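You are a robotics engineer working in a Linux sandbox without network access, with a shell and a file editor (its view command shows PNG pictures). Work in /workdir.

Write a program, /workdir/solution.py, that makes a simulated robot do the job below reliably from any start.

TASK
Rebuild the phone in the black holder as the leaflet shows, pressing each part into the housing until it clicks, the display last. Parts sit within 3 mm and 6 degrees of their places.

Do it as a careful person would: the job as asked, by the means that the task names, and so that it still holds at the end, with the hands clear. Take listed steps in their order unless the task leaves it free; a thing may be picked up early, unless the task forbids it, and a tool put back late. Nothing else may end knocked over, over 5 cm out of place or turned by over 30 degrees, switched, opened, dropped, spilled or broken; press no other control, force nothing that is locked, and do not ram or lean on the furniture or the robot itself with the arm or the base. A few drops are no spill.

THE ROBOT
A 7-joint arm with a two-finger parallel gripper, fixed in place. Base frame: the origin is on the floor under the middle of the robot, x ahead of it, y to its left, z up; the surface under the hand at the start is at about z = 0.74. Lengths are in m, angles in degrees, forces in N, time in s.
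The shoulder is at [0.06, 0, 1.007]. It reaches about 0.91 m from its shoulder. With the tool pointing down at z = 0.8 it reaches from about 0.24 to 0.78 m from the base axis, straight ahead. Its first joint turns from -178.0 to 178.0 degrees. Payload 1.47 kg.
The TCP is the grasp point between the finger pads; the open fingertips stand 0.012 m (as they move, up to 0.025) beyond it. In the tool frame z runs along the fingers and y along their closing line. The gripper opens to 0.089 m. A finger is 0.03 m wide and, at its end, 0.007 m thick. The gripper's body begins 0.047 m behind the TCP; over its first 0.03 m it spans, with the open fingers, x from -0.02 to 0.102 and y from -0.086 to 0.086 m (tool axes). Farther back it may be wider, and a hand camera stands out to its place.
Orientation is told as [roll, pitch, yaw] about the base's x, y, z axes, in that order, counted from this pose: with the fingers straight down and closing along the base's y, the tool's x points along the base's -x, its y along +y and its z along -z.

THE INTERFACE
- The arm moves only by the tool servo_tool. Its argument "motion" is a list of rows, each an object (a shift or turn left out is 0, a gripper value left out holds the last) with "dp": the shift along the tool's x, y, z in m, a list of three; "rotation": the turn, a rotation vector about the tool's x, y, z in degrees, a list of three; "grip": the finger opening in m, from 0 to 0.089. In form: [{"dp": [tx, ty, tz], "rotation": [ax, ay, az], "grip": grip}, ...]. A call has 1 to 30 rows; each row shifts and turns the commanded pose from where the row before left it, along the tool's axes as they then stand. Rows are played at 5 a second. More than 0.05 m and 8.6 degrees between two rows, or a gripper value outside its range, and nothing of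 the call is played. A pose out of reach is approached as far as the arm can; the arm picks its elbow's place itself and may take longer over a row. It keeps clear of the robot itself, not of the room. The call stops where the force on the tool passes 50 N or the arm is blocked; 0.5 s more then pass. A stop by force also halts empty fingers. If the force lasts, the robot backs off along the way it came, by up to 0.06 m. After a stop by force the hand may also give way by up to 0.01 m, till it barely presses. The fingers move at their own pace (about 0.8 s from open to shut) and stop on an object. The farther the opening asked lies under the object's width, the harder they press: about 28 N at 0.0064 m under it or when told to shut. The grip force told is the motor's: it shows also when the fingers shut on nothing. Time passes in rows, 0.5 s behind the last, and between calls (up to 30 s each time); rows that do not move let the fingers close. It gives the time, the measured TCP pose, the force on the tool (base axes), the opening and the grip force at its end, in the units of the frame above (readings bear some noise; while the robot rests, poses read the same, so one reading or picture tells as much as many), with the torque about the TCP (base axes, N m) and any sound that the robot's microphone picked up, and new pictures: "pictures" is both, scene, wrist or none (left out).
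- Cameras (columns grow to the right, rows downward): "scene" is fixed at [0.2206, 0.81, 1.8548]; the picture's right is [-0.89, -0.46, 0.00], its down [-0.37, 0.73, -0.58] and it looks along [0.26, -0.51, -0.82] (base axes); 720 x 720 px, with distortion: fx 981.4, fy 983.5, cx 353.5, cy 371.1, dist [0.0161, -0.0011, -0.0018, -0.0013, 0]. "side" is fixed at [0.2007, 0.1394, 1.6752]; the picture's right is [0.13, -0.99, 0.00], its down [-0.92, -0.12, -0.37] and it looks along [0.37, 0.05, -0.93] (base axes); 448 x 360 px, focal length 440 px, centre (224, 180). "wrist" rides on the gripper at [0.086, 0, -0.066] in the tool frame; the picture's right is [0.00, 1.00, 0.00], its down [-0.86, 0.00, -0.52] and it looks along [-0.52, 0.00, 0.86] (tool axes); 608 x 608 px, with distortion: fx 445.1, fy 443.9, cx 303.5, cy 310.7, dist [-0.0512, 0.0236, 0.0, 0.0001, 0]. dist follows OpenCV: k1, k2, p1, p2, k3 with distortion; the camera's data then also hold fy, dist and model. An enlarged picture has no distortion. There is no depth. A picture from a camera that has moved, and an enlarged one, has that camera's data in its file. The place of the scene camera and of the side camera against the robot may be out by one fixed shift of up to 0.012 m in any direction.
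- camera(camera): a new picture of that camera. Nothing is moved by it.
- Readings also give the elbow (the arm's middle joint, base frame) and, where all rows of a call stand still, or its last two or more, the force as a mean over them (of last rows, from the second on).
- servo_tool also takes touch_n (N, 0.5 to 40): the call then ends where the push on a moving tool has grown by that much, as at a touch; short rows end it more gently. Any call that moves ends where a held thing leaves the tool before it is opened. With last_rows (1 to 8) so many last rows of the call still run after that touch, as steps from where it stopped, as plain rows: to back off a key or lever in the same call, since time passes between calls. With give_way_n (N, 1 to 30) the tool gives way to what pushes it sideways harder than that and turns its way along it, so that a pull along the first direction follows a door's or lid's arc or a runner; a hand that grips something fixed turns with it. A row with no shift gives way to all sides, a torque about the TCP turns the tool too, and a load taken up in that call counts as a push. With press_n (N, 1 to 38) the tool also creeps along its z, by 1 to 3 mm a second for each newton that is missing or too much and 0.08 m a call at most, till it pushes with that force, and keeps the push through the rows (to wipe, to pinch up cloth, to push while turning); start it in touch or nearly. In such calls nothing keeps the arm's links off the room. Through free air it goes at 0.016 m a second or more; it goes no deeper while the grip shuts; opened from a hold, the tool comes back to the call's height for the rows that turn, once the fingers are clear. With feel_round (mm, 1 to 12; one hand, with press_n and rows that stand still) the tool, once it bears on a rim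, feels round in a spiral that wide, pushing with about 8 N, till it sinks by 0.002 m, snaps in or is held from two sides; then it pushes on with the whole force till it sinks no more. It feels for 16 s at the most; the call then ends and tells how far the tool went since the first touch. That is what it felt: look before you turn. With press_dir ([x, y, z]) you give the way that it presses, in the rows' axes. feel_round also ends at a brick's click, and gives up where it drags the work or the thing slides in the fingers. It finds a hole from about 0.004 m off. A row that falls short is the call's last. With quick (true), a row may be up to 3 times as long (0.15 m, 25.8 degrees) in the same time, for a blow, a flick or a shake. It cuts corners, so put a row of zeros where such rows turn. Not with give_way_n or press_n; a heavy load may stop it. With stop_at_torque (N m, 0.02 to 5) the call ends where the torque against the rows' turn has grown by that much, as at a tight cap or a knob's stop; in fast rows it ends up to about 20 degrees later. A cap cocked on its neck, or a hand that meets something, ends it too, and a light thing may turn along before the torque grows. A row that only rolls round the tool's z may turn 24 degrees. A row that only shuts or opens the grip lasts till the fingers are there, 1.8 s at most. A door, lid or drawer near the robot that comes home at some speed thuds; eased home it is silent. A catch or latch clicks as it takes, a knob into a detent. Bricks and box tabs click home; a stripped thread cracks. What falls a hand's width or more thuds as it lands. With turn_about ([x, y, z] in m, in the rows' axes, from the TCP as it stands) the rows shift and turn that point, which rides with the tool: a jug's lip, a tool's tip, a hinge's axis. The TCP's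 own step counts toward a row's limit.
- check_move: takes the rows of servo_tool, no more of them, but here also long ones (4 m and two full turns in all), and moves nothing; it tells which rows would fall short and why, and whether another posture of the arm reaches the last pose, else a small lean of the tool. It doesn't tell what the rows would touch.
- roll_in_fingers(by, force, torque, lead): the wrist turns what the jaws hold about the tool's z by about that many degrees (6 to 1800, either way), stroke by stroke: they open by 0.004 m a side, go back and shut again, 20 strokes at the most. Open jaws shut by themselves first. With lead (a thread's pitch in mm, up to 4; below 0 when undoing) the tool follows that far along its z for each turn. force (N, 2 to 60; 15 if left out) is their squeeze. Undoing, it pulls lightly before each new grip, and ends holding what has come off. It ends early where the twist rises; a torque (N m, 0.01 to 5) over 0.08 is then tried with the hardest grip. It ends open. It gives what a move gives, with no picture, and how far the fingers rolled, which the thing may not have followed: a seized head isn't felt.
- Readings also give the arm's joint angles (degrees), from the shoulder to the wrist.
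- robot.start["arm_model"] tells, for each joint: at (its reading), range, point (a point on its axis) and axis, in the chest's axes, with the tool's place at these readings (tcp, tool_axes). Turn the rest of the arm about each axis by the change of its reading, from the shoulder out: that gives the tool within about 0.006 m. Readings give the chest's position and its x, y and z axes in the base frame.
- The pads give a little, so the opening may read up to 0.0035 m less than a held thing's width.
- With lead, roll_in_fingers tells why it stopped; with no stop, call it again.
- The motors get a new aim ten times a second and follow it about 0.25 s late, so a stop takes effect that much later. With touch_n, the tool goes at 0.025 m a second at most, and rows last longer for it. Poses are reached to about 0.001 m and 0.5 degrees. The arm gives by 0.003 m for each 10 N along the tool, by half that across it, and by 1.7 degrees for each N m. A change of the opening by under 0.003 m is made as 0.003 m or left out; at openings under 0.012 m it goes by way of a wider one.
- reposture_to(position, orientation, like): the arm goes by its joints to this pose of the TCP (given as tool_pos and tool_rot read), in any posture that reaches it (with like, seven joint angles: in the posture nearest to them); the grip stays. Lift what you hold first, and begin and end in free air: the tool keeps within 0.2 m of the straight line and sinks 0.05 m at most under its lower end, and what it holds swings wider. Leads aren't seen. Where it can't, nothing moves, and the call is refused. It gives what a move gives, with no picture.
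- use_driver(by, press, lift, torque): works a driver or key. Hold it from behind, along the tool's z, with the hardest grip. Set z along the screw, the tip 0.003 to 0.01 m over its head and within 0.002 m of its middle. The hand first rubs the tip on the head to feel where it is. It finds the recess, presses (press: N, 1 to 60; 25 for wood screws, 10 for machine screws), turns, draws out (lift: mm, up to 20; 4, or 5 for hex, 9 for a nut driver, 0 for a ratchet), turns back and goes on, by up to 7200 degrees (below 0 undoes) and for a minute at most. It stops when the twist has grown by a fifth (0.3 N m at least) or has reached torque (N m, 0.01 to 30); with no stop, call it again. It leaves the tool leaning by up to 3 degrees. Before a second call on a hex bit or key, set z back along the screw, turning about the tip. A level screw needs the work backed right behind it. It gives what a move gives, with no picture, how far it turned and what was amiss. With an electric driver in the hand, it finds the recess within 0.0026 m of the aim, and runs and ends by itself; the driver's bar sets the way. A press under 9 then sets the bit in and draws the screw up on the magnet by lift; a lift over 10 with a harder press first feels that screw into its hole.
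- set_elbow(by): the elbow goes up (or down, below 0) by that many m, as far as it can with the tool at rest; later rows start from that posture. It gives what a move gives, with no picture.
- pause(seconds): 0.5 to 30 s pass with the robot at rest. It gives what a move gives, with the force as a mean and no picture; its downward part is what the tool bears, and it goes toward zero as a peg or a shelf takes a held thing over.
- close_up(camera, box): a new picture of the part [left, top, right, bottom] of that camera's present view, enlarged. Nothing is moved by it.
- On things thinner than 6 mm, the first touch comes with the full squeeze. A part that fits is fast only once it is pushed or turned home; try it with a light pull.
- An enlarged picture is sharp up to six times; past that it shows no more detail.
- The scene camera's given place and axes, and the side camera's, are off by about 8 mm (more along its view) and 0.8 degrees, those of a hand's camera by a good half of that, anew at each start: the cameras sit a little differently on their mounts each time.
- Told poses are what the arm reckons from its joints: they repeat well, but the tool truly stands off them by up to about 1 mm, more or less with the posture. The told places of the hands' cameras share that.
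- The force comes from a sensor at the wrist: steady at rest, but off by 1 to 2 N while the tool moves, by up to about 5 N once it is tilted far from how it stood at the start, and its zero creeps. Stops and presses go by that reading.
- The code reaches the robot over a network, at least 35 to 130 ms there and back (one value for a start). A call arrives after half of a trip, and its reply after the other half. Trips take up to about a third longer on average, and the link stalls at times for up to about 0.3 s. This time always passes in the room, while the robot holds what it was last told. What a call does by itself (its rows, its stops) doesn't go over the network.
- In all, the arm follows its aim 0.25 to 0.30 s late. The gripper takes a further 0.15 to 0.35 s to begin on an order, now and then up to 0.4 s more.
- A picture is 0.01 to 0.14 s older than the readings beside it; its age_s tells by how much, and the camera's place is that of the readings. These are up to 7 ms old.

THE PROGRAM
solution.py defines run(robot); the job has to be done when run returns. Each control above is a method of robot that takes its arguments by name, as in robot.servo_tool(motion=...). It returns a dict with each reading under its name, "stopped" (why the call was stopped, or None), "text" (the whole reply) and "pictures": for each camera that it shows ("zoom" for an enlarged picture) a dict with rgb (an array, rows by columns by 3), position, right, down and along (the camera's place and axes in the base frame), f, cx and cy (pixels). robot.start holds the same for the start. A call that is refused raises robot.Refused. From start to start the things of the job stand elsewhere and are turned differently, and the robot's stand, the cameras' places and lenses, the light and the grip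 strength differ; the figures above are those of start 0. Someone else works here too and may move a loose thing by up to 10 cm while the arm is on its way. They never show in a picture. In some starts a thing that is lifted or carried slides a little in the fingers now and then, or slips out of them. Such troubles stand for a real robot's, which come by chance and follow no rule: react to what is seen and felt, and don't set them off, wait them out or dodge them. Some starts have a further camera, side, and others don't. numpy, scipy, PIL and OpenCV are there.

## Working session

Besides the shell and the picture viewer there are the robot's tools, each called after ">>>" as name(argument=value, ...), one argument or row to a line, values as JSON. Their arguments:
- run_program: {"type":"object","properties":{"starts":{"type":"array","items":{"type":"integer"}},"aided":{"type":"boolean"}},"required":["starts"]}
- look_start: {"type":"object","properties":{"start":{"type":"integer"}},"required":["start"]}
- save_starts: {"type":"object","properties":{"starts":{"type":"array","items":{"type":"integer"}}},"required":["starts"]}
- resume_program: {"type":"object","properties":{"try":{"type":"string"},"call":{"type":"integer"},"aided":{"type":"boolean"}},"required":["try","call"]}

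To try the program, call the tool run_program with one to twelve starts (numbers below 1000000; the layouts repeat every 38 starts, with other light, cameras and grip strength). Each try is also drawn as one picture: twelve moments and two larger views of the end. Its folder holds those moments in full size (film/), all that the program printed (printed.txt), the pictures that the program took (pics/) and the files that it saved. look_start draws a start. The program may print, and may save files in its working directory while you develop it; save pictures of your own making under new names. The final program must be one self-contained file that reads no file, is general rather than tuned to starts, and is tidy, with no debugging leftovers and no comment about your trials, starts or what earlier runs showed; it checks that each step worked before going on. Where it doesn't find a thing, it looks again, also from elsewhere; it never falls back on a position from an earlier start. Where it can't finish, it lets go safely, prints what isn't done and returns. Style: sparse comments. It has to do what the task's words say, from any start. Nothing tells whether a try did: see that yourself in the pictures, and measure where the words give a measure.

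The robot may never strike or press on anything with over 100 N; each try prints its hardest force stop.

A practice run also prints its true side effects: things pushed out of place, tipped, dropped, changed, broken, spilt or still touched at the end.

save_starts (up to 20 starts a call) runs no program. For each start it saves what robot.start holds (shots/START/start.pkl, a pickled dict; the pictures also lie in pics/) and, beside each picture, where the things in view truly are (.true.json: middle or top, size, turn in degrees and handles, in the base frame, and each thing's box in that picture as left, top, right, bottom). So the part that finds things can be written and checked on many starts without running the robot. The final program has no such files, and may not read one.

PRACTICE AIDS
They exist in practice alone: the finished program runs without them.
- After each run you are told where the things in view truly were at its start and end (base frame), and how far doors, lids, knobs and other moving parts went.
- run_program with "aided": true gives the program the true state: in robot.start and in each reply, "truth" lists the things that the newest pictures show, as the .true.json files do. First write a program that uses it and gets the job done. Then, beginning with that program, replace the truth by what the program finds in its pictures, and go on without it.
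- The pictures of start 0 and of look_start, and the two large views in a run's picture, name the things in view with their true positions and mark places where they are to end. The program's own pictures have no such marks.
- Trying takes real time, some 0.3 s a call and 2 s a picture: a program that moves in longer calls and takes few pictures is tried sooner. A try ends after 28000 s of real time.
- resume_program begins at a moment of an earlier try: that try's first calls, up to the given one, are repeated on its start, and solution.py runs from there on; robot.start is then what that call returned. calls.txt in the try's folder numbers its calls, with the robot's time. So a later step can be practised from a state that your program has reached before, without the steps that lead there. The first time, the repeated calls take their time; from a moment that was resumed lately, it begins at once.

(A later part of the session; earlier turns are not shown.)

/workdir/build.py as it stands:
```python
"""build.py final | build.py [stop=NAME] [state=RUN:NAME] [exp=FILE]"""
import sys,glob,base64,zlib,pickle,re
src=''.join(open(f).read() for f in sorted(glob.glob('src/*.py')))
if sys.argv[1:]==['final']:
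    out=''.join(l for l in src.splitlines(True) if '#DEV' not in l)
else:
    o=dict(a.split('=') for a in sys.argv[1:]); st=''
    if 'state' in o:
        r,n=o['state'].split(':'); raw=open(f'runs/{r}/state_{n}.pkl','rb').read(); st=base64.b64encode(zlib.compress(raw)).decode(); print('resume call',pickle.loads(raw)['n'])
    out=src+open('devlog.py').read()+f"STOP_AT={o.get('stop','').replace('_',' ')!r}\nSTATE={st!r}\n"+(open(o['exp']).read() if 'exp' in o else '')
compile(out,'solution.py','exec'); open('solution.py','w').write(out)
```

```bash
cd /workdir && sed -n 1,280p src/f_job.py
```

```text
# ---------------------------------------------------------------- grasps

# facing: where the hand camera points, in the part's frame; offset: along that way; pitch: the lean about the
# closing line; roll: the share of the part's sideways tilt that the hand follows; slack: the spare opening.
Style = namedtuple("Style", "facing offset pitch roll slack")
Grasp = namedtuple("Grasp", "style tool width opening slant depth")

# How far the fingertips pass a part's top. A flimsy one is held near the tips, since it falls the last of its way.
DEPTH, FLIMSY_DEPTH = 4.3, 3.3
LINK_PITCH = 0  # lets a corner of the fingers take the link right down between its neighbours
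STEEP = 60  # the greatest pitch
PROUD = 1.3  # how far a part stands out before it clicks
# These are pressed with the fingertips along the phone, the others across it, clear of the holder's posts.
LENGTHWISE = (HOUSING, BOARD, BATTERY, SHIELD, DISPLAY)
# These would click in even when askew.
POCKETLESS = (LINK, SHIELD, BRACKET, COVER)


def grasp_at(part, pose, style):
    length, width = part.extent(style.facing)
    depth = FLIMSY_DEPTH if part.flimsy else DEPTH
    frame = pose @ turn(z=style.facing)
    ahead, side = frame[:3, 0], frame[:3, 1]
    slope = np.degrees(np.arcsin(side[2]))
    axes = turn(z=heading(side) - 90) @ turn(x=180 + style.roll * slope) @ turn(y=style.pitch)
    slant = np.arcsin(axes[:3, 2] @ ahead)
    # A slanted pad bears near its lower corner only.
    lead = np.sign(slant) * min(FINGER, 1 / max(np.tan(abs(slant)), 0.01)) - 1.5 * np.sin(slant)
    corner = apply(inv(axes) @ frame, lattice([style.offset - lead], [-width / 2, width / 2], [part.thick - depth]))
    sides = apply(inv(axes) @ frame, lattice([style.offset], [-width / 2, width / 2], [0, part.thick]))[:, 1]
    width = np.ptp(sides)
    tool = axes @ shift(corner[:, 0].mean() + FINGER * np.sign(slant), sides.mean(), corner[:, 2].max() - tip_length(width))
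    depth -= max(abs(style.offset - lead) - length / 2, 0) * np.tan(abs(slant))
    return Grasp(style, tool, width, min(width + style.slack, 88.8), slant, depth)


def bite(grasp, short):
    """How much of the pads meets the part if the fingers stop this much short; slanted pads reach lower."""
    return grasp.depth - max(short, 0) - 1.9 * np.cos(grasp.slant) ** 2


def least_bite(part):
    return -2.0 if part.thin else -0.5


def seating(bench, part, hold, width, sink):
    """The cost and the turn of the easiest way to lay a part that is held so into its place."""
    options = []
    for yaw in range(0, 360, part.period or 90):
        tool = bench.seat(part) @ turn(z=yaw) @ hold
        along = abs(tool[:3, 1] @ bench.holder[:3, 0]) > 0.7
        fall = max(sink(fingertips(tool, width, 4)), 0)
        cost = strain(tool) + 3 * bench.overhang(tool, width + 25) + 2 * fall
        options.append((cost + 3 * (along != (part in LENGTHWISE)) + 2 * (yaw > 0), yaw))
    return min(options)


def parking_cost(part):
    return 80 if part.thin else 30


def plan_grasp(bench, part, failed, direct):
    """The best way to take the part; direct asks for one that needs no new grip to fit it or to turn it over."""
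    pose, options = bench.places[part], []
    for facing in (0, 90, 180, 270):
        length, width = part.extent(facing)
        end = max(length / 2 - (2.5 if part is LINK else 4), 0) * (part.period > 0)
        offsets = np.linspace(-27, 27, 7) if length > 70 else {-end, 0, end}
        rolls = (1, 0.5, 0) if tilt_of(pose) > 4 else [1]
        for style in itertools.product([facing] * (width < 84), offsets, range(-42, STEEP + 1, 6), rolls, (10, 5)):
            style = Style(*style)
            cost = (0.15 if length > 70 else 1) * abs(style.offset + end * part.overturned)
            cost += 0.3 * abs(style.pitch - LINK_PITCH * (part is LINK)) + 6 * (1 - style.roll) + 3 * (style.slack < 10) + 4 * (width > 70)
            cost += sum(40 / (1 + abs(style.offset - f.offset) / 10 + abs(style.pitch - f.pitch) / 30) for f in failed if f.facing == facing)
            options.append((cost, style))
    sink, sink_at_seat = bench.relief(pose, part), bench.relief(bench.seat(part), part)
    best = np.inf, None
    for cost, style in sorted(options):
        if cost >= best[0]:
            break
        grasp = grasp_at(part, pose, style)
        body = apply(grasp.tool, BODY)[:, 2].min()
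        cost += strain(grasp.tool) + 0.15 * bench.overhang(grasp.tool, grasp.opening) + 5 * max(bench.table + 26 - body, 0)
        eye = apply(inv(pose) @ grasp.tool, bench.camera[:3, 3])
        cost += 100 * max(0.5 - eye[2] / norm(eye), 0)
        if cost < best[0]:
            short = max(sink(fingertips(grasp.tool, grasp.width, grasp.opening - grasp.width)), 0)
            purchase = bite(grasp, short)
            cost += 6 * short + 25 * max((1.3 if part.flimsy else 1.5) - purchase, 0) + 100 * (purchase < least_bite(part))
            if part.overturned:
                cost += 2 * parking_cost(part) * (style.pitch < STEEP or part.big and grasp.width < 70)
            elif direct and cost < best[0]:
                straight = seating(bench, part, inv(pose) @ shift(z=short) @ grasp.tool, grasp.width, sink_at_seat)[0]
                cost += min(straight if style.roll == 1 else np.inf, parking_cost(part))
            best = min(best, (cost, style))
    log("plan", part, best, to_vector(pose))  #DEV
    return grasp_at(part, pose, best[1])


def plan_shove(bench, part, chance):
    """The pose of the shut fingers and the stroke that push a hemmed-in part to where it can be gripped."""
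    pose, options = bench.places[part], []
    sink = bench.relief(pose, part, 220)
    underside = apply(pose, lattice(np.linspace(-0.45, 0.45, 9) * part.w, np.linspace(-0.48, 0.48, 15) * part.h, [0]))
    styles = [Style(90, offset, 0, 1, 10) for offset in (-27, 0, 27)] if part.big else [Style(facing, 0, 0, 1, 10) for facing in (0, 90)]
    fallen = lying(*pose[:2, 3], underside[:, 2].min(), yaw_of(pose))
    grasps = [grasp_at(part, at, style) for at in (pose, fallen) for style in styles]
    grips = [fingertips(grasp.tool, grasp.width, 14) for grasp in grasps]
    for facing, yaw, side in itertools.product(range(0, 360, 90), range(0, 360, 90), (0, -0.15, 0.15)):
        length, width = part.extent(facing)
        frame = level(pose @ turn(z=facing) @ shift(-length / 2, side * width, part.thick))
        tool = frame @ lying(-10 if yaw % 180 else -18, 0, tip_length(0) - 4, yaw) @ turn(x=180)
        short = max(sink(fingertips(tool, 0, 3)) + 1, 0)
        tool = shift(z=short) @ tool
        first = 3 * short + 30 * max(short - 2.5, 0) + 40 * abs(side) + strain(tool) + bench.overhang(tool, 0) + chance.uniform(0, 8)
        swept = np.r_[underside + [0, 0, max(sink(underside), 0)], fingertips(tool, 0)]
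        for slant in (0, -12, 12):
            blocked = 0
            for distance in range(10, 131, 10):
                stroke = distance * (frame @ turn(z=slant))[:3, 0]
                blocked = max(blocked, sink(swept + stroke) - 1)
                drop = [0, 0, min(sink(underside + stroke), 0)]
                cramp = max(min(sink(tips + stroke + drop) for tips in grips), 0)
                cost = first + 15 * blocked + 12 * min(cramp, 6) + 0.15 * distance + 0.4 * abs(slant)
                options.append((cost + bench.remoteness(pose[:3, 3] + stroke), tool, stroke))
    log("shove", part, to_vector(pose), [(o[0], to_vector(inv(level(pose)) @ o[1])[:3], o[2] @ pose[:3, :3]) for o in sorted(options, key=lambda o: o[0])[:1]])  #DEV
    return min(options, key=lambda option: option[0])[1:]


# ---------------------------------------------------------------- the job

class Job:
    def __init__(self, robot):
        self.robot = robot
        self.hand = Hand(robot)
        self.bench = Bench(robot, self.hand)
        self.held = self.width = self.hold = None
        self.failed, self.misses, self.clicks, self.misplaced = [], 0, 0, None
        self.doubtful = []

    # ------------------------------------------------------------ taking and carrying

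    def held_pose(self):
        return self.hand.pose @ inv(self.hold)

    def mark_let_go(self):
        part, pose = self.held, level(self.held_pose())
        self.bench.places[part] = lying(*pose[:2, 3], self.bench.floor(part, pose), yaw_of(pose))
        self.held = self.misplaced = None

    def check_hold(self):
        hand, part = self.hand, self.held
        if min(hand.opening, hand.squeeze) < 1:
            self.mark_let_go()
            if not self.at_seat(part, 3):
                self.bench.lose(part)
            raise Trouble(f"the {part} slipped out")
        if hand.opening < self.width - 2.5:
            raise Trouble(f"the {part} turned in the fingers")

    def has_clicked(self, part):
        return part in SEATS and self.hand.clicks > self.clicks

    def at_seat(self, part, within):
        bench = self.bench
        return not part.overturned and norm(bench.places[part][:2, 3] - bench.seat(part)[:2, 3]) < within

    def carry(self, goal):
        try:
            self.bench.go(goal, load=self.held.corners(inv(self.hold)))
        finally:
            self.check_hold()

    def release(self, slack):
        self.mark_let_go()
        self.hand.grip(self.width + slack)
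        self.hand.come_free()

    def find_height(self, part, pose, style):
        """Corrects the height of a part that lies flat: by touch if it is small and free, else by what it lies on.
        Returns None if it isn't felt."""
        hand, bench = self.hand, self.bench
        floor = bench.floor(part, pose)
        if part in POCKETLESS and self.at_seat(part, 4):
            floor = max(floor, bench.seat(part)[2, 3] + PROUD)
        elif not part.big:
            top = max(pose[2, 3], floor) + part.thick
            tool = grasp_at(part, pose, style).tool
            tool = shift(z=top - lowest(tool, 0)) @ tool
            tips = fingertips(tool, 0, 2)
            if (bench.ground(tips, part) - floor <= tips[:, 2] - tips[:, 2].min() + part.thick / 2).all():
                hover = max(8, bench.table + PEDESTAL_HEIGHT + 9 - top)
                hand.grip(0)
                hand.settle(shift(z=hover) @ tool, 2, 2)
                touched = hand.feel_down(hover + 8)
                felt = hand.tip - part.thick
                log("touch", felt - pose[2, 3], felt - floor)  #DEV
                hand.rise(hover - 2)
                if not touched or felt < bench.floor(part, pose, min) - 3:
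                    return None
                if felt < pose[2, 3] + 4.5:
                    return bench.lens.at_height(level(pose), felt)
        return bench.lens.at_height(level(pose), floor) if -6 < pose[2, 3] - floor < 3 else pose

    def shove(self, part):
        hand, bench = self.hand, self.bench
        tool, stroke = plan_shove(bench, part, hand.chance)
        way = stroke / norm(stroke)
        self.failed, self.misses = [], 0
        bench.go(shift(z=10) @ tool, grip=0)
        if hand.feel_down(10 + 2 * part.thin) and not part.thin:
            hand.rise(1)
        hand.move(shift(*way * min(norm(stroke) + 6, 48)) @ hand.aim, 4, touch_n=6)
        log("shoved", hand.pose[:3, 3] - tool[:3, 3], stroke, hand.stopped)  #DEV
        bench.places[part] = shift(*hand.pose[:2, 3] - tool[:2, 3]) @ bench.places[part]
        hand.move(shift(*-4 * way) @ shift(z=4) @ hand.aim)

    def approach(self, part, direct):
        """Stands over the part, checks that it is still there, and returns the grasp to use."""
        hand, bench = self.hand, self.bench
        grasp = plan_grasp(bench, part, self.failed, direct)
        self.failed.append(grasp.style)
        bench.go(shift(z=29) @ grasp.tool, grip=grasp.opening + 20)
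        pose = bench.sight(part, bench.places[part], 15, least=0.5)
        if pose is not None and tilt_of(pose) < (1.5 if part.big else 5):
            pose = self.find_height(part, pose, grasp.style)
        if pose is None or not bench.could_lie(part, pose):
            bench.lose(part)
            raise Trouble(f"the {part} is not where it was seen")
        bench.places[part] = pose
        grasp = plan_grasp(bench, part, self.failed[:-1], direct)
        self.failed[-1] = grasp.style
        short = bench.relief(pose, part)(fingertips(grasp.tool, grasp.width, 4))
        if bite(grasp, short) < least_bite(part) + 1.5 * self.misses:
            self.shove(part)
            raise Trouble(f"the {part} had to be pushed into the open")
        if gap(hand.aim, grasp.tool)[1] > 8 or norm(hand.aim[:2, 3] - grasp.tool[:2, 3]) > 10:
            bench.go(shift(z=25) @ grasp.tool, grip=grasp.opening)
        return grasp

    def pick(self, part, direct=True):
        """Lifts the part. Returns the pitch of the grasp and whether the part sits squarely in the fingers."""
        hand, bench = self.hand, self.bench
        grasp = self.approach(part, direct)
        pose = bench.places[part]
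        flat = not part.big and tilt_of(pose) < 5
        hand.settle(shift(*10.5 * pose[:3, 2]) @ grasp.tool, grip=grasp.opening)
        hand.grip(grasp.opening)
        seen = bench.sight(part, pose, 4, LEVEL if flat else FREE)
        if seen is None or gap(seen, pose)[0] > 7:
            raise Trouble(f"the {part} is no longer where it was")
        pose = bench.places[part] = seen
        grasp = grasp_at(part, pose, grasp.style)
        hand.settle(shift(*7.5 * pose[:3, 2]) @ grasp.tool, 0.7, 2)
        self.misses += 1
        arrived = hand.move(grasp.tool, 1, touch_n=2.5) and hand.settle(grasp.tool, 0.6, 0.4 if part.flimsy else 0.6)
        purchase = bite(grasp, hand.pose[2, 3] - grasp.tool[2, 3])
        log("depth", grasp.depth - hand.pose[2, 3] + grasp.tool[2, 3], purchase, hand.force)  #DEV
        if purchase < -1:
            raise Trouble(f"something is in the fingers' way at the {part}")
        if purchase < 1.5 and not arrived:
            hand.play([shift(z=-1) @ hand.aim] * 2)
        # Fingers that shut in one go knock the part askew.
        hand.grip(grasp.width + 1.2)
        hand.grip(grasp.width - 3)
        if part.big and purchase > 1.5:
            hand.grip(grasp.width - 6.2)
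        self.held, self.width, self.hold = part, grasp.width, inv(pose) @ hand.pose
        if self.has_clicked(part):
            raise Trouble(f"the {part} clicked in as it was gripped")
        hand.rise(15, 6)
        if not part.overturned and part is not BATTERY and tilt_of(pose) < 5 and pose[2, 3] > bench.floor(part, pose) + 4:
            bench.pedestals += [Block(level(pose), part.w - 3, part.h - 3)] * (not self.at_seat(part, 30))
        self.check_hold()
        self.failed, self.misses = self.failed[:-1], 0
        del bench.places[part]
        self.look_in_hand()
        return grasp.style.pitch, flat or part.big and grasp.style.roll == 1
```

```bash
cd /workdir && sed -n 281,560p src/f_job.py; cat devlog.py
```

```text
    def look_in_hand(self):
        part, guess = self.held, self.held_pose()
        pose = self.bench.sight(part, guess, *((8, FREE, 0.55) if part.big else (4, TIPPED, 0.45 if part.marks else 0.7)))
        if pose is not None:
            if not part.big and gap(guess, pose)[1] < 25:
                # A small part rights itself as it is set down.
                pose = shift(*(pose - guess)[:3] @ [0, 0, part.thick / 2, 1]) @ guess
            self.hold = inv(pose) @ self.hand.pose

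    def lay_aside(self, attitude):
        """Sets the held part down on a clear patch of the table, tilted by attitude and if possible turned as in the phone."""
        hand, bench, part = self.hand, self.bench, self.held
        hold = attitude @ self.hold
        hold = shift(z=-min(part.corners(attitude)[:, 2].min(), lowest(hold, self.width))) @ hold
        spot = bench.clear_patch(max(part.radius + 5, 55))
        goals = {yaw: lying(*spot, yaw_of(bench.holder) + yaw) @ hold for yaw in range(-180, 180, 15)}

        def cost(yaw):
            body = apply(goals[yaw], BODY)
            return strain(goals[yaw]) + (yaw / 60) ** 2 + 5 * max((bench.ground(body) + 8 - body[:, 2]).max(), 0)

        self.carry(shift(z=22) @ goals[min(goals, key=cost)])
        touched = hand.feel_down(28, 3)
        self.check_hold()
        if not touched:
            raise Trouble(f"there was nothing to lay the {part} on")
        pose = self.held_pose()
        self.release(6)
        return pose

    def park(self):
        # The fingers are to be level, even if the part is not square in them.
        closing = self.hold[:3, 1]
        self.lay_aside(turn(*np.degrees(np.cross(closing, closing * [1, 1, 0]))))

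    def turn_over(self):
        """Gives the held part a quarter turn, sets it down, and tips it on if it then stands on an edge."""
        hand, bench, part = self.hand, self.bench, self.held
        corners = part.corners(self.lay_aside(turn(*-90 * self.hold[:3, 1])))
        bench.lose(part)
        height = np.ptp(corners[:, 2])
        if height > 8:
            frame = lying(*corners.mean(0)[:2], bench.table + height - 2.5 + tip_length(0), heading(hand.pose[:3, 0]))
            tool = min((frame @ lying(-18, 0, 0, yaw) @ turn(x=180) for yaw in (-90, 90)), key=strain)
            bench.go(tool, grip=0)
            hand.move(shift(*(10 + 0.8 * height) * frame[:3, 0]) @ tool, 3, touch_n=4)
            hand.rise(10)

    # ------------------------------------------------------------ fitting

    def watch_phone(self):
        """Finds the phone anew, or the holder while that is empty."""
        bench = self.bench
        model, guess = (HOLDER, bench.holder) if bench.phone is None else (assembly(bench.fitted), bench.phone)
        view = bench.look(model.corners(guess, 5))
        view.hide(self.held.corners(self.held_pose(), 1))
        fit = max((fit_pose([view], model, guess, RAISED, reach) for reach in (1.2, 3)), key=lambda f: f.agreement)
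        log("phone", to_vector(inv(guess) @ fit.pose), fit.agreement, fit.visible)  #DEV
        if fit.agreement > 0.5 and bench.phone is None:
            bench.holder = fit.pose
        elif fit.agreement > 0.5 and fit.pose[2, 3] < bench.holder[2, 3] + PLATE_HEIGHT + 2.5:
            bench.phone = fit.pose

    def lies_in_holder(self, pose):
        off = inv(self.bench.holder @ shift(z=PLATE_HEIGHT)) @ pose
        return max(norm(off[:2, 3]), abs(yaw_of(off)), HOUSING.corners(off)[:, 2].max() - HOUSING.thick) < 2.5

    def check_phone(self):
        """Looks whether the phone has been pulled out of the holder, and if so has it laid in again."""
        bench = self.bench
        bench.aim_camera(bench.phone[:3, 3], 230, np.clip(twist_of(self.hand.pose), -95, 95), 0)
        pose = bench.sight(HOUSING, bench.phone, 15, least=0.6)
        if pose is not None and self.lies_in_holder(pose):
            bench.phone = level(pose)
        elif pose is not None:
            bench.phone, bench.places[HOUSING], self.misplaced = None, pose, HOUSING
            raise Trouble("the phone has left its place in the holder")

    def lay_in(self):
        hand, bench, part = self.hand, self.bench, self.held
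        posts = bench.holder[2, 3] + POST_HEIGHT
        hover = max(8.5 if part is HOUSING else 6, posts + 2 - lowest(bench.seat(part) @ self.hold, self.width))
        self.carry(shift(z=hover + 2) @ bench.seat(part) @ self.hold)
        if part is not DISPLAY:
            self.watch_phone()
        for attempt in range(6):
            self.look_in_hand()
            off = to_vector(inv(bench.seat(part)) @ self.held_pose())
            log("over", off)  #DEV
            if attempt and norm(off[:2]) + np.radians(abs(off[5])) * part.radius < 0.55:
                break
            hand.settle(shift(z=hover) @ bench.seat(part) @ self.hold, 0.35)
            self.check_hold()
        # Fingers that open down between two edges would pull the phone up with them.
        room = -bench.relief(bench.seat(part), part)(fingertips(hand.pose, self.width, 5))
        hand.feel_down(hover + 3 if part.big or part.thin else min(hover + 3, room))
        self.check_hold()
        log("put", to_vector(inv(bench.seat(part)) @ self.held_pose()))  #DEV
        self.release(4)

    def stand_over(self, part, opening):
        """Brings the fingertips over the part's place, clear of the posts. Returns the pose in which they meet its top."""
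        hand, bench = self.hand, self.bench
        facing = 90 if part in LENGTHWISE else 180 * (abs(yaw_of(inv(bench.phone) @ hand.pose)) > 90)
        tool = bench.seat(part) @ lying(-3.7 * (part in (LINK, COVER)), 0, part.thick + tip_length(opening), facing) @ turn(x=180)
        if gap(hand.aim, tool)[1] > 10:
            bench.go(shift(z=20) @ tool, grip=opening)
        hand.settle(shift(z=9) @ tool, 0.5 if opening else 1, grip=opening)
        hand.grip(opening)
        return tool

    def square_up(self, part):
        """Straightens a part that lies askew in its place by closing the fingers on it."""
        hand, width = self.hand, part.w if part in LENGTHWISE else part.h
        self.stand_over(part, width + 9)
        hand.feel_down(12)
        hand.grip(width - 1.5)
        log("squared", hand.tip - self.bench.phone[2, 3], hand.opening, hand.squeeze)  #DEV
        hand.grip(width + 4)
        hand.come_free()

    def make_fast(self, part, squarings=2):
        """Checks that a part lies in its place and presses it home. Returns whether that worked."""
        bench = self.bench
        seat = bench.seat(part) @ shift(z=0 if part is HOUSING else PROUD)
        pose = bench.sight(part, seat, 8, FREE if part.big else LEVEL, 0.5 if part.marks else 0.8)
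        if pose is None:
            # A dark module may be in its pocket all the same.
            return not (part.big or part.thin) and self.press(part)
        bench.places[part] = pose
        off = inv(seat) @ bench.lens.at_height(pose, seat[2, 3])
        askew = abs(wrap(yaw_of(off), part.period)) if part.period else 0
        if part is HOUSING:
            return self.lies_in_holder(pose)
        sticks_out = (abs(part.corners(off)[:, :2]).max(0) - [part.w / 2, part.h / 2]).max()
        # The link lies too low between its neighbours to be squared up.
        if part in POCKETLESS and part is not LINK and squarings and askew > 3 and sticks_out < 4 and not self.has_clicked(part):
            self.square_up(part)
            return self.make_fast(part, squarings - 1)
        limit = 4 if part.big else 12
        straight = askew < (5.2 if part in POCKETLESS else limit) and tilt_of(off) < limit
        return straight and norm(off[:2, 3]) < 2.5 and self.press(part)

    def press(self, part):
        """Presses on the part's place with shut fingers. Returns whether the part has clicked."""
        hand, tool = self.hand, self.stand_over(part, 0)
        if hand.feel_down(12) and hand.pose[2, 3] < tool[2, 3] + PROUD + 2:
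            log("felt", hand.pose[2, 3] - tool[2, 3])  #DEV
            hand.push(42 if part is DISPLAY else 27, lambda: self.has_clicked(part))
        hand.settle(shift(z=18) @ tool, 2, 2)
        return self.has_clicked(part)

    def fetch(self, part):
        """Brings the part to its place. Returns False if it had to be set down or turned over on the way."""
        bench = self.bench
        face = bench.locate(part)
        if face is not part:
            if self.pick(face)[0] == STEEP and (self.width > 70 or not face.big):
                self.turn_over()
            else:
                self.park()
            return False
        if self.misplaced is part or not self.at_seat(part, 8):
            square = self.pick(part)[1]
            cost, yaw = seating(bench, part, self.hold, self.width, bench.relief(bench.seat(part), part))
            if not square or cost > parking_cost(part):
                self.park()
                return False
            self.hold = turn(z=yaw) @ self.hold
            self.lay_in()
        return True

    def install(self, part):
        """One attempt at a part. Returns whether it is in."""
        bench = self.bench
        if part is not HOUSING and bench.phone is None and not self.install(HOUSING):
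            return False
        if not (self.has_clicked(part) or self.fetch(part)):
            return False
        if not self.make_fast(part):
            if not self.has_clicked(part):
                self.misplaced = part
                if part not in (HOUSING, DISPLAY):
                    self.check_phone()
                raise Trouble(f"the {part} did not go in")
            self.doubtful.append(part)
        pose = bench.places.pop(part, None)
        if part is HOUSING:
            bench.phone = level(pose)
        else:
            bench.fitted.append(part)
        return True

    def secure_phone(self):
        if self.bench.phone is None:
            return self.install(HOUSING)
        self.check_phone()
        return True

    def clear_battery(self):
        """Takes the battery aside if it lies on or next to the holder or another part."""
        bench = self.bench
        battery = bench.locate(BATTERY)
        others = [block_of(HOLDER, bench.holder), *bench.unnamed]
        others += [block_of(part, pose) for part, pose in bench.places.items() if part is not battery]
        points = grid_on(bench.places[battery], battery.w, battery.h, 0.25)
        if len(bench.places) <= len(SEATS) or min(beyond(block, points).min() for block in others) < 22:
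            self.pick(battery, direct=False)
            self.park()
        return True

    # ------------------------------------------------------------ the whole

    def let_go(self):
        if self.held:
            self.hand.feel_down(80, 3)
            self.release(6)
        else:
            self.hand.come_free()
        self.hand.grip(self.hand.opening + 15)

    def persist(self, step, *args):
        self.failed, self.misses, self.clicks, self.misplaced = [], 0, self.hand.clicks, None
        self.bench.hint, self.bench.tried = None, []
        patience = 20
        while patience > 0:
            patience -= 1
            try:
                if step(*args):
                    return
            except (Trouble, self.robot.Refused) as trouble:
                print(f"Trying again: {trouble}.")
                log("TROUBLE", trouble)  #DEV
                if "nowhere" in str(trouble) and patience < 15: raise  #DEV
                patience -= 5 * isinstance(trouble, Lost)
                self.let_go()
        raise Trouble("a step kept failing")

    def rebuild(self):
        self.bench.survey()
        checkpoint(self, "survey")  #DEV
        self.persist(self.clear_battery)
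        for part in [HOUSING, *SEATS]:
            checkpoint(self, part.name)  #DEV
            if part is DISPLAY:
                self.persist(self.secure_phone)
            self.persist(self.install, part)

    def withdraw(self):
        self.let_go()
        self.hand.move(shift(z=100) @ self.bench.drawn_back(self.hand.aim, self.hand.opening), touch_n=8)


def run(robot):
    job = Job(robot)
    for step in (job.rebuild, job.withdraw):
        try:
            step()
        except (Trouble, robot.Refused) as trouble:
            print(f"Stopped: {trouble}.")
    left = [HOUSING] * (job.bench.phone is None) + [part for part in SEATS if part not in job.bench.fitted]
    print(f"Not fitted: {', '.join(map(str, left))}." if left else "The phone is rebuilt.")
    for part in job.doubtful:
        print(f"The {part} clicked in, but was not seen to sit straight.")


# ---- development only
import pickle, base64, zlib, traceback, os
np.set_printoptions(precision=2, suppress=True, linewidth=250, legacy='1.25')
_LOG = open('log.txt', 'w', buffering=1); _CALLS = open('moves.txt', 'w', buffering=1)
_S = dict(t=0, n=0, pic=0, truth={})
def _r(a):
    if isinstance(a, (float, np.floating)): return round(float(a), 2)
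    if isinstance(a, (list, tuple)): return [_r(x) for x in a]
    if isinstance(a, np.ndarray): return _r(a.tolist())
    if isinstance(a, dict): return {k: _r(v) for k, v in a.items()}
    return a
def log(*a): print(f"[{_S['t']:.0f} c{_S['n']} p{_S['pic']}]", *map(_r, a), file=_LOG)
def log_reply(h, r):
    _S['t'] = r['time_s']
    print(f"[{_S['t']} c{_S['n']}]", h.pose[:3, 3], 'tip', round(h.tip, 2), 'tw', round(twist_of(h.pose)), 'F', h.force, 'g', round(h.opening, 1), r['finger_force'], np.round(h.joints).astype(int), r.get('heard', ''), (r['stopped'] or '')[:70], file=_CALLS)
def log_view(v, r):
    _S['pic'] += 1
    d = {k: x for k, x in v.__dict__.items() if k not in ('rgb', 'blurred', 'clear')}
    d['jpg'] = cv2.imencode('.jpg', np.uint8(v.rgb), [cv2.IMWRITE_JPEG_QUALITY, 97, cv2.IMWRITE_JPEG_SAMPLING_FACTOR, cv2.IMWRITE_JPEG_SAMPLING_FACTOR_444])[1]; d['mask'] = cv2.imencode('.png', v.clear)[1]
    d['truth'] = r.get('truth')
    pickle.dump(d, open(f"v{_S['pic']}.pkl", 'wb'))
def log_case(*a):
    if not os.path.exists(f"c{_S['pic']}.pkl"): pickle.dump(a, open(f"c{_S['pic']}.pkl", 'wb'))
class _Counting:
    def __init__(s, robot): s._r = robot; s.start = robot.start; s.Refused = robot.Refused
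    def __getattr__(s, name):
        f = getattr(s._r, name)
        def call(**k):
            _S['n'] += 1
            return f(**k)
        return call
class _Stop(Exception): pass
_ALL = {p.name: p for p in [HOUSING, *SEATS]}
def checkpoint(job, name):
    b = job.bench
    st = {k: v for k, v in b.__dict__.items() if k not in ('robot', 'hand', 'lens', 'overview', 'unknown', 'places', 'fitted', 'trays', 'pedestals', 'unnamed')}
    st.update(trays=[tuple(t) for t in b.trays], blocks=[tuple(t) for t in b.pedestals], unnamed=[tuple(t) for t in b.unnamed], places={p.name: v for p, v in b.places.items() if p.name in _ALL}, fitted=[p.name for p in b.fitted],
              lens={k: getattr(b.lens, k) for k in ('f', 'centre', 'dist')}, aim=job.hand.aim, n=_S['n'], name=name,
              overview=dict({k: getattr(b.overview, k) for k in ('f', 'centre', 'dist', 'pose')}, jpg=cv2.imencode('.jpg', np.uint8(b.overview.rgb))[1]))
    pickle.dump(st, open('state_' + name.replace(' ', '_') + '.pkl', 'wb'))
    log('=====', name)
    if name == STOP_AT: raise _Stop()
def _restore(robot):
    st = pickle.loads(zlib.decompress(base64.b64decode(STATE)))
    def view(d):
        v = View.__new__(View); v.__dict__.update(d); v.blurred = {}
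        v.rgb = np.float32(cv2.imdecode(d['jpg'], 1)) if 'jpg' in d else np.zeros((608, 608, 3), np.float32); v.clear = np.ones((608, 608), np.uint8); return v
    robot.start['pictures'] = {'wrist': dict(rgb=np.zeros((608, 608, 3)), position=[0, 0, 0], right=[1, 0, 0], down=[0, 1, 0], along=[0, 0, 1], f=1, cx=0, cy=0)}
    job = Job(robot); _S['n'] = st.pop('n'); job.hand.aim = st.pop('aim'); name = st.pop('name')
    st.update(trays=[Block(*t) for t in st['trays']], pedestals=[Block(*t) for t in st.pop('blocks')], unnamed=[Block(*t) for t in st.get('unnamed', [])], places={_ALL[k]: v for k, v in st['places'].items()}, fitted=[_ALL[k] for k in st['fitted']], lens=view(st['lens']), overview=view(st['overview']))
    job.bench.__dict__.update(st); job.bench.chart()
    return job, name
_run = run
def run(robot):
    robot = _Counting(robot)
    try:
        if not STATE: return _run(robot)
        job, name = _restore(robot)
        if 'experiment' in globals(): return experiment(job)
        if name == 'survey': job.persist(job.clear_battery); name = 'housing'
        names = list(_ALL)
        for n in names[names.index(name):]:
            checkpoint(job, n)
            if n == 'display': job.persist(job.secure_phone)
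            job.persist(job.install, _ALL[n])
    except _Stop: pass
    except Exception:
        log('CRASH', traceback.format_exc()); print('CRASH',traceback.format_exc()[-150:])
```

```bash
cd /workdir && cat ed.py && cp -r src src_v5pre && python build.py final && awk 'length > 120 {print FILENAME": "FNR": "length}' solution.py | wc -l && awk 'length > 120 {print FNR": "$0}' solution.py; python -m pyflakes solution.py; python -m black --version
```

```text
import glob
def rep(a,b,count=1):
    hits=[f for f in sorted(glob.glob('/workdir/src/*.py'))+['/workdir/devlog.py'] if a in open(f).read()]
    assert len(hits)==1,(hits,a)
    p=open(hits[0]).read(); assert count==0 or p.count(a)==count,(p.count(a),a)
    open(hits[0],'w').write(p.replace(a,b))
def cut(a,b,new):
    hits=[f for f in sorted(glob.glob('/workdir/src/*.py')) if a in open(f).read()]
    assert len(hits)==1,(hits,a)
    p=open(hits[0]).read(); assert p.count(a)==1,a; i=p.index(a); j=p.index(b,i+1) if b else len(p)
    open(hits[0],'w').write(p[:i]+new+p[j:])
46
145:             rows += [[*p, *n, 0.4, self.thick - (0.4 if self.big else 0.12), 0, 0, 0, -1] for p, n in zip(points, normals)]
190:     ("silver", 0, 0, 13.4, 5.05, 0.2, 0.85), *[("black", x, 0, 2.2, 2.2, 1.1, 0.9) for x in (-13.5, 13.5)]], 180, use_outline=True)
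192:     ("silver", 0, 0, 7.15, 9.7, 0.2, 0.85), *[("black", 0, y, 2.2, 2.2, 1.1, 0.9) for y in (-9, 9)]], 180, use_outline=True)
197: SELFIE_IN_LIGHT = Part(SELFIE.name, (10, 10, 4.6, 1), "black", [("lens", 0, 0, 3.8, 3.8, 1.9, 4.9)], 90, use_outline=True)
214:     return [Part(f"overturned {part}", size, part.colour, [], 180 * (size[3] < size[0] / 2), use_outline=True, overturned=True)
259:             xy = np.stack([x * g + 2 * p1 * x * y + p2 * (r2 + 2 * x * x), y * g + p1 * (r2 + 2 * y * y) + 2 * p2 * x * y], -1)
306:     colours, clear = zip(*[view.sample(line + k * max(step, 1.5) * along[:, None], min(max(0.7 * step, 1.0), 3.0)) for k in (-1, 0, 1)])
350:             move = -np.linalg.solve(jac.T * weight @ jac + np.diag(freedom ** -2), jac.T @ (weight * r) + x / freedom ** 2)
383:     like = {"black": np.maximum(ramp(val, 140, 70), ramp(val / (around + 1), 0.8, 0.6)) * ramp((sat - 0.2) * val, 14, 5),
430:                        * np.prod([share(*area, yaw) + 0.01 for area in areas.items()], 0) ** (1 / len(areas)) for yaw in yaws])
474:     fit = max(wide + [fit_pose([view], part, start, freedom) for start in [pose, guess] + [f.pose for f in wide]], key=merit)
541:     dip = 0.22 + np.arccos(min((stretch ** 2 + 351 ** 2 - 298 ** 2) / (702 * stretch), 1)) - np.arcsin(wrist[2] / stretch)
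612:             way, grip = [shift(z=2) @ goal @ from_vector(self.chance.uniform(-1, 1, 6) * [1.5, 1.2, 1, 0.7, 0.7, 0.7]), goal], None
728:             blocks += [Block(self.seat(part) @ shift(m.x, m.y, m.z), m.w, m.h) for m in part.marks if m.z > part.thick + 1]
734:         return np.max([np.where(beyond(block, points) < 0.5, block.pose[2, 3], self.table) for block in self.blocks(without)], 0)
750:         return lambda points: (heights[tuple(np.clip(np.rint(points - corner).astype(int), 0, 2 * reach).T[:2])] - points[:, 2]).max()
761:             cost = rgb[near].std(0).mean() + 30 * (1 - clear[near].mean()) + 20 * (self.ground(points[near]).max() - self.table)
770:             cv2.fillConvexPoly(known, cv2.convexHull(np.int32(np.r_[corners_of(block), [SHOULDER]][:, :2] / 4 + 300)), 1)
792:         """Travels over the parts to the goal, slowly and low with a load (its corners); beyond the known area it feels its way."""
807:         stops = [hand.aim, ends[0], inner[0]] + [raised(self.drawn_back(pose, opening)) for pose in hand.line(inner[1], step - 1, inner[0])]
832:             view.hide(apply(hand.pose, lattice([-16 - doubt, 16 + doubt], [sign * (half - doubt), sign * (half + 10 + doubt)], [tip - 40, tip + doubt])))
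833:             view.hide(apply(hand.pose, lattice([-14, 20 + doubt], [sign * half, sign * (half + 20 + doubt)], [tip - 80, tip - 20])))
834:             view.hide(apply(hand.pose, lattice([-14, 22 + doubt], [sign * half, sign * (half + 45)], [tip - 80, tip - 45])))
852:         return self.look(lattice([-radius, 0, radius], [-radius, 0, radius], [0]) @ turn(z=azimuth(point))[:3, :3].T + [*point[:2], self.table])
863:             found += [examine(view, part, pose, freedom, may_lean) for pose in others + [found[0].pose @ turn(z=180)] * part.big]
893:                 if pose is not None and self.could_lie(part, pose) and not (part.overturned and self.is_known(view, part, pose)):
899:         patches = [Block(at @ shift(m.x, m.y, m.z), m.w, m.h) for part, at in things for m in part.marks if m.colour == face.colour]
903:         return any(beyond(patch, view.at_height(top, patch.pose[2, 3])[:3, 3]) < 0 for patch in patches if patch.h < 2 * face.radius + 15)
934:             finds = [self.finds(view, spot, radius, [face], 0.7 if face.overturned else 0.25) for face in [part, *faces]]
965:         """Finds how the camera sits on the hand and its colour cast, from views of the holder and one touch of its plate."""
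976:             guesses = [hit.pose for hit in search(view, HOLDER, level(self.holder), 25, [-3, 0, 3], 0.6)] + [self.holder]
985:             x = least_squares(errors, np.r_[to_vector(self.mount), self.holder[:3, 3], yaw_of(self.holder)], loss="soft_l1").x
989:         for twist, lean, distance in ((0, 25, 260), (-95, 0, 230), (95, 0, 230), (60, 0, 260), (-60, 0, 260), (0, 10, 300)):
1070:     tool = axes @ shift(corner[:, 0].mean() + FINGER * np.sign(slant), sides.mean(), corner[:, 2].max() - tip_length(width))
1111:             cost += 0.3 * abs(style.pitch - LINK_PITCH * (part is LINK)) + 6 * (1 - style.roll) + 3 * (style.slack < 10) + 4 * (width > 70)
1112:             cost += sum(40 / (1 + abs(style.offset - f.offset) / 10 + abs(style.pitch - f.pitch) / 30) for f in failed if f.facing == facing)
1121:         cost += strain(grasp.tool) + 0.15 * bench.overhang(grasp.tool, grasp.opening) + 5 * max(bench.table + 26 - body, 0)
1127:             cost += 6 * short + 25 * max((1.3 if part.flimsy else 1.5) - purchase, 0) + 100 * (purchase < least_bite(part))
1142:     styles = [Style(90, offset, 0, 1, 10) for offset in (-27, 0, 27)] if part.big else [Style(facing, 0, 0, 1, 10) for facing in (0, 90)]
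1152:         first = 3 * short + 30 * max(short - 2.5, 0) + 40 * abs(side) + strain(tool) + bench.overhang(tool, 0) + chance.uniform(0, 8)
1305:         if not part.overturned and part is not BATTERY and tilt_of(pose) < 5 and pose[2, 3] > bench.floor(part, pose) + 4:
1315:         pose = self.bench.sight(part, guess, *((8, FREE, 0.55) if part.big else (4, TIPPED, 0.45 if part.marks else 0.7)))
1323:         """Sets the held part down on a clear patch of the table, tilted by attitude and if possible turned as in the phone."""
1411:         """Brings the fingertips over the part's place, clear of the posts. Returns the pose in which they meet its top."""
1414:         tool = bench.seat(part) @ lying(-3.7 * (part in (LINK, COVER)), 0, part.thick + tip_length(opening), facing) @ turn(x=180)
1445:         if part in POCKETLESS and part is not LINK and squarings and askew > 3 and sticks_out < 4 and not self.has_clicked(part):
python3.13: No module named pyflakes
python3.13: No module named black
```

```bash
cd /workdir && for s in 1 10 23 29; do echo == $s; tail -n 12 runs/043_start$s/log.txt | cut -c1-260; cat runs/043_start$s/printed.txt | tail -n 4; done
```

```text
== 1
[565 c415 p94] plan display link [8.14, [180, -5.0, 36, 1, 5]] [272.42, -590.99, 759.16, -0.0, -0.0, -179.11]
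[568 c418 p95] sight display link [[1.0, [-0.12, 0.06, 0.0, 0.0, -0.0, -0.23]]]
[573 c421 p95] depth 2.26 1.02 [-0.3, 0.7, -0.4]
[580 c426 p96] sight display link [[0.7, [0.18, -0.25, 0.08, -0.4, -2.33, 4.66]]]
[592 c433 p96] plan display link [8.61, [180, 0, 6, 1, 10]] [458.32, -400.25, 752.59, -0.0, -0.0, -163.14]
[597 c437 p97] sight display link [[1.0, [0.18, -0.28, -0.5, 0.0, -0.0, 4.45]]]
[604 c440 p97] touch 0.09 -0.41
[605 c441 p97] plan display link [8.62, [180, 0, 6, 1, 10]] [458.11, -400.01, 752.18, -0.0, -0.0, -158.69]
[608 c444 p98] sight display link [[1.0, [-0.23, -0.09, -0.0, -0.0, -0.0, 0.22]]]
[615 c449 p98] depth 2.79 0.91 [-0.18, 0.5, -0.39]
[621 c453 p98] eased [0.28, 0.33] [0.5, 0.1, -0.24]
[622 c454 p98] eased [0.5, 0.1] [-0.2, -0.07, -0.05]
== 10
[467 c344 p78] sight display link [[0.72, [0.51, 0.08, 0.27, 0.31, -0.9, 0.33]]]
[477 c350 p78] eased [-0.44, 0.34] [-0.47, 0.49, -0.28]
[478 c351 p78] eased [-0.47, 0.49] [-0.49, 0.51, -0.31]
[480 c352 p78] eased [-0.49, 0.51] [-0.3, 0.26, -0.33]
[481 c353 p78] plan display link [8.68, [180, 0, 6, 1, 10]] [588.63, 106.61, 752.7, -0.0, -0.0, -96.35]
[486 c357 p79] sight display link [[1.0, [0.97, -0.28, -1.08, -0.0, -0.0, 0.21]]]
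[492 c360 p79] touch 0.63 -0.45
[493 c361 p79] plan display link [8.68, [180, 0, 6, 1, 10]] [588.29, 106.07, 752.25, -0.0, -0.0, -96.14]
[496 c364 p80] sight display link [[0.99, [0.14, 0.11, -0.0, -0.0, 0.0, 0.02]]]
[502 c368 p80] depth 3.06 1.18 [0.16, -0.11, 1.03]
[507 c372 p81] sight display link [[0.78, [0.46, -0.21, -0.1, -7.85, 0.29, -0.03]]]
[510 c375 p81] eased [-0.27, 0.37] [0.02, 0.12, -0.25]
== 23
[335 c252 p65] sight display link [[1.0, [0.81, 0.57, 0.73, -0.0, -0.0, -0.48]]]
[335 c252 p65] plan display link [8.15, [180, -5.0, 36, 1, 5]] [637.03, 172.05, 758.98, 0.0, 0.0, -89.68]
[350 c259 p66] sight display link [[0.96, [-0.75, -0.53, 0.0, -0.0, -0.0, 0.38]]]
[354 c261 p66] depth 2.38 1.14 [1.2, 0.0, 1.1]
[359 c266 p67] sight display link [[0.31, [-0.56, 0.58, 0.02, 0.77, -0.12, 1.4]]]
[378 c278 p67] plan display link [8.63, [180, 0, 6, 1, 10]] [486.34, 323.49, 752.2, 0.0, 0.0, -71.74]
[383 c282 p68] sight display link [[1.0, [0.73, 0.31, -1.4, -0.0, -0.0, -6.38]]]
[390 c285 p68] touch 0.9 -0.5
[390 c286 p68] plan display link [8.62, [180, 0, 6, 1, 10]] [486.64, 323.38, 751.7, 0.0, 0.0, -78.12]
[393 c289 p69] sight display link [[1.0, [-0.14, -0.41, -0.0, 0.0, 0.0, -0.08]]]
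[398 c292 p69] depth 2.71 0.83 [1.0, 0.21, 0.67]
[404 c296 p69] eased [-0.34, 0.22] [-0.14, 0.17, -0.09]
== 29
[590 c451 p99] sight display link [[1.0, [-0.62, -0.03, -0.29, 0.0, -0.0, 0.31]]]
[590 c451 p99] plan display link [8.17, [180, -5.0, 36, 1, 5]] [689.61, 71.97, 759.69, 0.0, 0.0, -89.53]
[593 c454 p100] sight display link [[1.0, [-0.07, 0.08, 0.0, 0.0, -0.0, -0.19]]]
[611 c466 p100] depth 2.88 1.64 [-1.09, -0.89, 5.28]
[616 c470 p101] sight display link [[0.79, [-0.42, 1.07, 0.2, 0.65, -3.27, -8.73]]]
[628 c477 p101] plan display link [8.68, [180, 0, 6, 1, 10]] [557.28, 267.65, 752.65, 0.0, 0.0, -70.0]
[633 c481 p102] sight display link [[1.0, [0.78, -0.06, -0.95, -0.0, -0.0, -8.44]]]
[640 c484 p102] touch 0.31 -0.63
[640 c485 p102] plan display link [8.66, [180, 0, 6, 1, 10]] [557.42, 267.09, 752.01, 0.0, 0.0, -78.44]
[643 c488 p103] sight display link [[1.0, [-0.52, -0.17, 0.0, -0.0, -0.0, -0.12]]]
[648 c491 p103] depth 2.92 1.04 [-0.12, -0.5, 0.11]
[653 c495 p104] sight display link [[0.73, [0.44, -0.61, -0.09, -4.43, 0.17, 0.4]]]
```

```bash
cd /workdir && for s in 1 10 23 29; do echo == $s; tail -n 14 runs/043_start$s/moves.txt | cut -c1-170; done
```

```text
== 1
[607.5 c443] [ 459.8 -399.2  786.8] tip 760.88 tw 66 F [-0.33  0.37 -0.68] g 18.6 0.1 [-50  30   4 108   6  40 -72]  
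[608.8 c445] [ 460.9 -398.5  783.7] tip 757.78 tw 67 F [-0.28  0.37 -0.49] g 18.6 0.0 [-50  31   4 108   6  39 -73]  
[611.0 c446] [ 461.2 -398.6  776.6] tip 750.68 tw 67 F [ 0.1  0.4 -0.8] g 18.6 0.1 [-50  32   4 108   6  38 -73]  
[612.2 c447] [ 461.2 -398.7  776.8] tip 750.88 tw 67 F [ 0.16  0.31 -0.75] g 18.6 0.1 [-50  32   4 108   6  38 -73]  
[613.6 c448] [ 461.3 -398.8  776.8] tip 750.88 tw 67 F [-0.11  0.19 -0.61] g 18.6 0.0 [-50  32   4 108   6  38 -73]  
[615.0 c449] [ 460.5 -398.5  776.9] tip 750.98 tw 67 F [-0.18  0.5  -0.39] g 18.6 0.1 [-50  31   4 108   6  38 -73]  
[616.6 c450] [ 460.2 -398.6  776.9] tip 751.1 tw 66 F [-0.21  0.45 -0.31] g 9.9 0.1 [-50  32   4 108   6  39 -72]  
[618.9 c451] [ 459.7 -399.9  778.2] tip 752.76 tw 66 F [-0.36  0.21  0.98] g 5.7 0.0 [-50  31   4 108   5  39 -72]  stopped in row 2: the held thing left the tool; the co
[620.0 c452] [ 459.5 -399.2  792.6] tip 767.11 tw 66 F [ 0.   0.7 -1.1] g 6.1 0.1 [-50  30   4 108   6  40 -72]  
[621.3 c453] [ 460.1 -399.   793.2] tip 767.71 tw 66 F [ 0.22  0.47 -0.73] g 6.1 0.0 [-50  30   4 108   6  40 -72]  
[622.5 c454] [ 461.4 -398.9  793.9] tip 768.41 tw 66 F [-0.48  0.3  -0.54] g 6.1 0.0 [-50  30   4 108   6  40 -72]  
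[623.7 c455] [ 461.3 -398.6  806.1] tip 780.61 tw 66 F [ 0.1  0.3 -0.6] g 6.1 0.0 [-50  28   4 108   6  42 -72]  
[625.3 c456] [ 461.4 -398.6  805.9] tip 780.02 tw 66 F [ 0.    0.4  -0.65] g 20.9 0.0 [-50  28   4 108   6  42 -72]  
[629.9 c457] [ 461.2 -398.   906.1] tip 880.18 tw 66 F [-0.3  0.5 -0.4] g 20.9 0.1 [-50  20   4 103   5  56 -71]  
== 10
[495.8 c363] [589.2 108.6 786.9] tip 760.97 tw 72 F [0.16 0.21 1.18] g 18.6 0.1 [  6  27   4 113   7  38 -79]  
[497.1 c365] [588.5 107.7 784.6] tip 758.67 tw 72 F [-0.09  0.06  0.87] g 18.6 0.0 [  6  27   4 114   7  38 -79]  
[498.6 c366] [588.4 108.3 784. ] tip 758.08 tw 72 F [0.17 0.03 0.74] g 18.6 0.0 [  6  27   4 114   7  38 -79]  
[500.8 c367] [588.6 108.5 776.6] tip 750.68 tw 72 F [ 0.1 -0.2  1. ] g 18.6 0.1 [  6  28   4 114   7  37 -79]  
[502.0 c368] [588.6 108.5 776.7] tip 750.78 tw 72 F [ 0.16 -0.11  1.03] g 18.6 0.0 [  6  28   4 114   7  37 -79]  
[503.8 c369] [588.6 108.5 776.7] tip 750.88 tw 72 F [ 0.14 -0.09  1.01] g 9.9 0.1 [  6  28   4 114   7  37 -79]  
[505.8 c370] [588.7 108.5 777.2] tip 751.43 tw 72 F [0.11 0.03 1.36] g 9.1 18.5 [  6  28   4 114   7  37 -79]  
[507.0 c371] [588.4 108.3 791.6] tip 765.85 tw 72 F [-0.1  0.2  0.6] g 9.1 19.0 [  6  26   4 114   7  38 -79]  
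[508.0 c373] [588.2 108.5 794.1] tip 768.54 tw 72 F [-0.2  0.3  0.6] g 6.5 7.5 [  6  26   4 114   7  39 -79]  
[508.4 c374] [588.1 108.5 794. ] tip 768.79 tw 72 F [-0.1  0.4  0.4] g 2.3 0.1 [  6  26   4 114   7  39 -79]  stopped in row 1: the held thing left the tool; the commande
[509.6 c375] [587.3 109.  794.8] tip 769.26 tw 72 F [0.19 0.15 0.49] g 6.5 0.1 [  6  26   4 114   7  39 -79]  
[510.8 c376] [587.1 108.9 806.6] tip 781.06 tw 72 F [-0.1  0.3  0.6] g 6.5 0.1 [  6  24   4 114   6  40 -79]  
[512.6 c377] [587.1 108.9 806.7] tip 780.78 tw 72 F [-0.11  0.32  0.5 ] g 21.3 0.1 [  6  24   4 114   6  40 -79]  
[517.2 c378] [587.  108.7 907.1] tip 881.18 tw 72 F [-0.1  0.   0.4] g 21.3 0.0 [  6  15   4 109   6  54 -77]  
== 23
[389.6 c285] [486.8 325.1 778.7] tip 753.7 tw 65 F [ 0.9 -0.2  1.1] g 0.0 21.9 [ 33  27   3 115   7  36 -72]  stopped in row 11: the force on the tool changed by as much 
[390.4 c286] [486.5 324.8 784.5] tip 759.5 tw 65 F [0.7 0.  0.5] g 0.0 22.2 [ 32  26   3 115   7  36 -72]  
[392.0 c287] [485.7 325.8 786.7] tip 760.8 tw 64 F [ 0.49 -0.13  0.58] g 18.8 0.0 [ 33  26   4 115   7  37 -72]  
[393.2 c288] [485.7 325.8 786.6] tip 760.7 tw 64 F [ 0.51 -0.1   0.69] g 18.8 0.0 [ 33  26   4 115   7  37 -72]  
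[394.6 c290] [485.7 325.7 783.8] tip 757.9 tw 64 F [ 0.84 -0.02  0.61] g 18.8 0.1 [ 33  26   4 115   7  36 -72]  
[396.9 c291] [486.  326.2 776.4] tip 750.5 tw 64 F [1.1 0.3 0.7] g 18.8 0.1 [ 32  27   4 115   7  35 -72]  
[398.1 c292] [486.  326.2 776.5] tip 750.6 tw 64 F [1.   0.21 0.67] g 18.8 0.0 [ 32  27   4 115   7  35 -72]  
[399.7 c293] [486.  326.2 776.5] tip 750.7 tw 64 F [0.99 0.21 0.69] g 9.9 0.0 [ 32  27   4 115   7  35 -72]  
[401.9 c294] [486.  326.2 777.4] tip 751.92 tw 64 F [ 0.82 -0.12  1.82] g 6.0 0.1 [ 32  27   4 115   7  36 -72]  
[403.2 c295] [485.9 326.  791.2] tip 765.72 tw 64 F [0.5 0.2 0.4] g 6.0 0.1 [ 32  25   4 115   7  37 -71]  
[404.4 c296] [486.1 326.3 792.5] tip 767.02 tw 64 F [0.7  0.15 0.52] g 6.0 0.1 [ 32  25   4 115   7  38 -71]  
[405.6 c297] [485.5 326.  804.2] tip 778.72 tw 64 F [0.8 0.3 0.3] g 6.0 0.1 [ 32  24   4 115   6  39 -71]  
[407.5 c298] [485.4 326.  804.1] tip 778.22 tw 64 F [0.66 0.17 0.52] g 20.9 0.1 [ 32  24   4 115   6  39 -71]  
[412.1 c299] [485.1 325.8 904.2] tip 878.32 tw 64 F [0.5 0.2 0.5] g 21.1 0.1 [ 32  14   4 110   6  53 -70]  
== 29
[641.9 c486] [557.4 269.2 787.5] tip 761.6 tw 73 F [-0.27 -0.58 -0.06] g 18.7 0.0 [ 21  31   6 107   4  41 -78]  
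[643.1 c487] [557.3 269.2 787.4] tip 761.5 tw 73 F [-0.23 -0.6  -0.07] g 18.7 0.1 [ 21  31   6 107   4  41 -78]  
[644.4 c489] [556.4 270.3 783.9] tip 758.0 tw 73 F [-0.17 -0.49 -0.01] g 18.7 0.1 [ 22  31   6 107   4  40 -78]  
[646.6 c490] [556.7 270.1 776.6] tip 750.7 tw 73 F [-0.3 -0.2  0.2] g 18.7 0.1 [ 22  32   6 107   4  39 -78]  
[647.8 c491] [556.6 270.1 776.6] tip 750.7 tw 73 F [-0.12 -0.5   0.11] g 18.7 0.1 [ 22  32   6 107   4  39 -78]  
[649.4 c492] [556.6 270.1 776.6] tip 750.79 tw 73 F [-0.15 -0.48  0.09] g 10.1 0.0 [ 22  32   6 107   4  39 -78]  
[651.5 c493] [556.7 270.1 776.8] tip 751.06 tw 73 F [-0.15 -0.52  0.33] g 9.2 9.6 [ 22  32   6 107   4  39 -78]  
[652.7 c494] [556.4 269.8 791.6] tip 765.86 tw 73 F [-0.2 -0.7 -0.2] g 9.2 9.6 [ 21  30   6 107   4  41 -78]  
[653.7 c496] [556.5 270.5 794. ] tip 768.26 tw 73 F [-0.2 -0.6 -0.2] g 9.2 10.2 [ 22  30   6 107   4  42 -78]  
[656.7 c497] [690.3  75.3 794.4] tip 768.66 tw 83 F [-0.4 -0.9 -0.1] g 9.2 9.9 [  4  43   2  85   6  52 -89]  
[658.1 c498] [690.5  75.1 791.7] tip 766.31 tw 83 F [-0.09 -0.61  0.23] g 4.9 0.0 [  4  43   2  85   6  52 -89]  stopped in row 3: the held thing left the tool; the comma
[659.4 c499] [690.2  74.8 804. ] tip 778.61 tw 83 F [ 0.  -0.5 -0.1] g 4.9 0.1 [  4  42   2  85   6  53 -88]  
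[661.0 c500] [690.3  74.8 804.1] tip 778.19 tw 83 F [-0.16 -0.6  -0.01] g 20.0 0.0 [  4  42   2  85   6  53 -88]  
[665.6 c501] [690.5  74.7 904.2] tip 878.29 tw 83 F [-0.1 -0.5  0. ] g 20.0 0.1 [  3  35   2  79   5  66 -87]  
```

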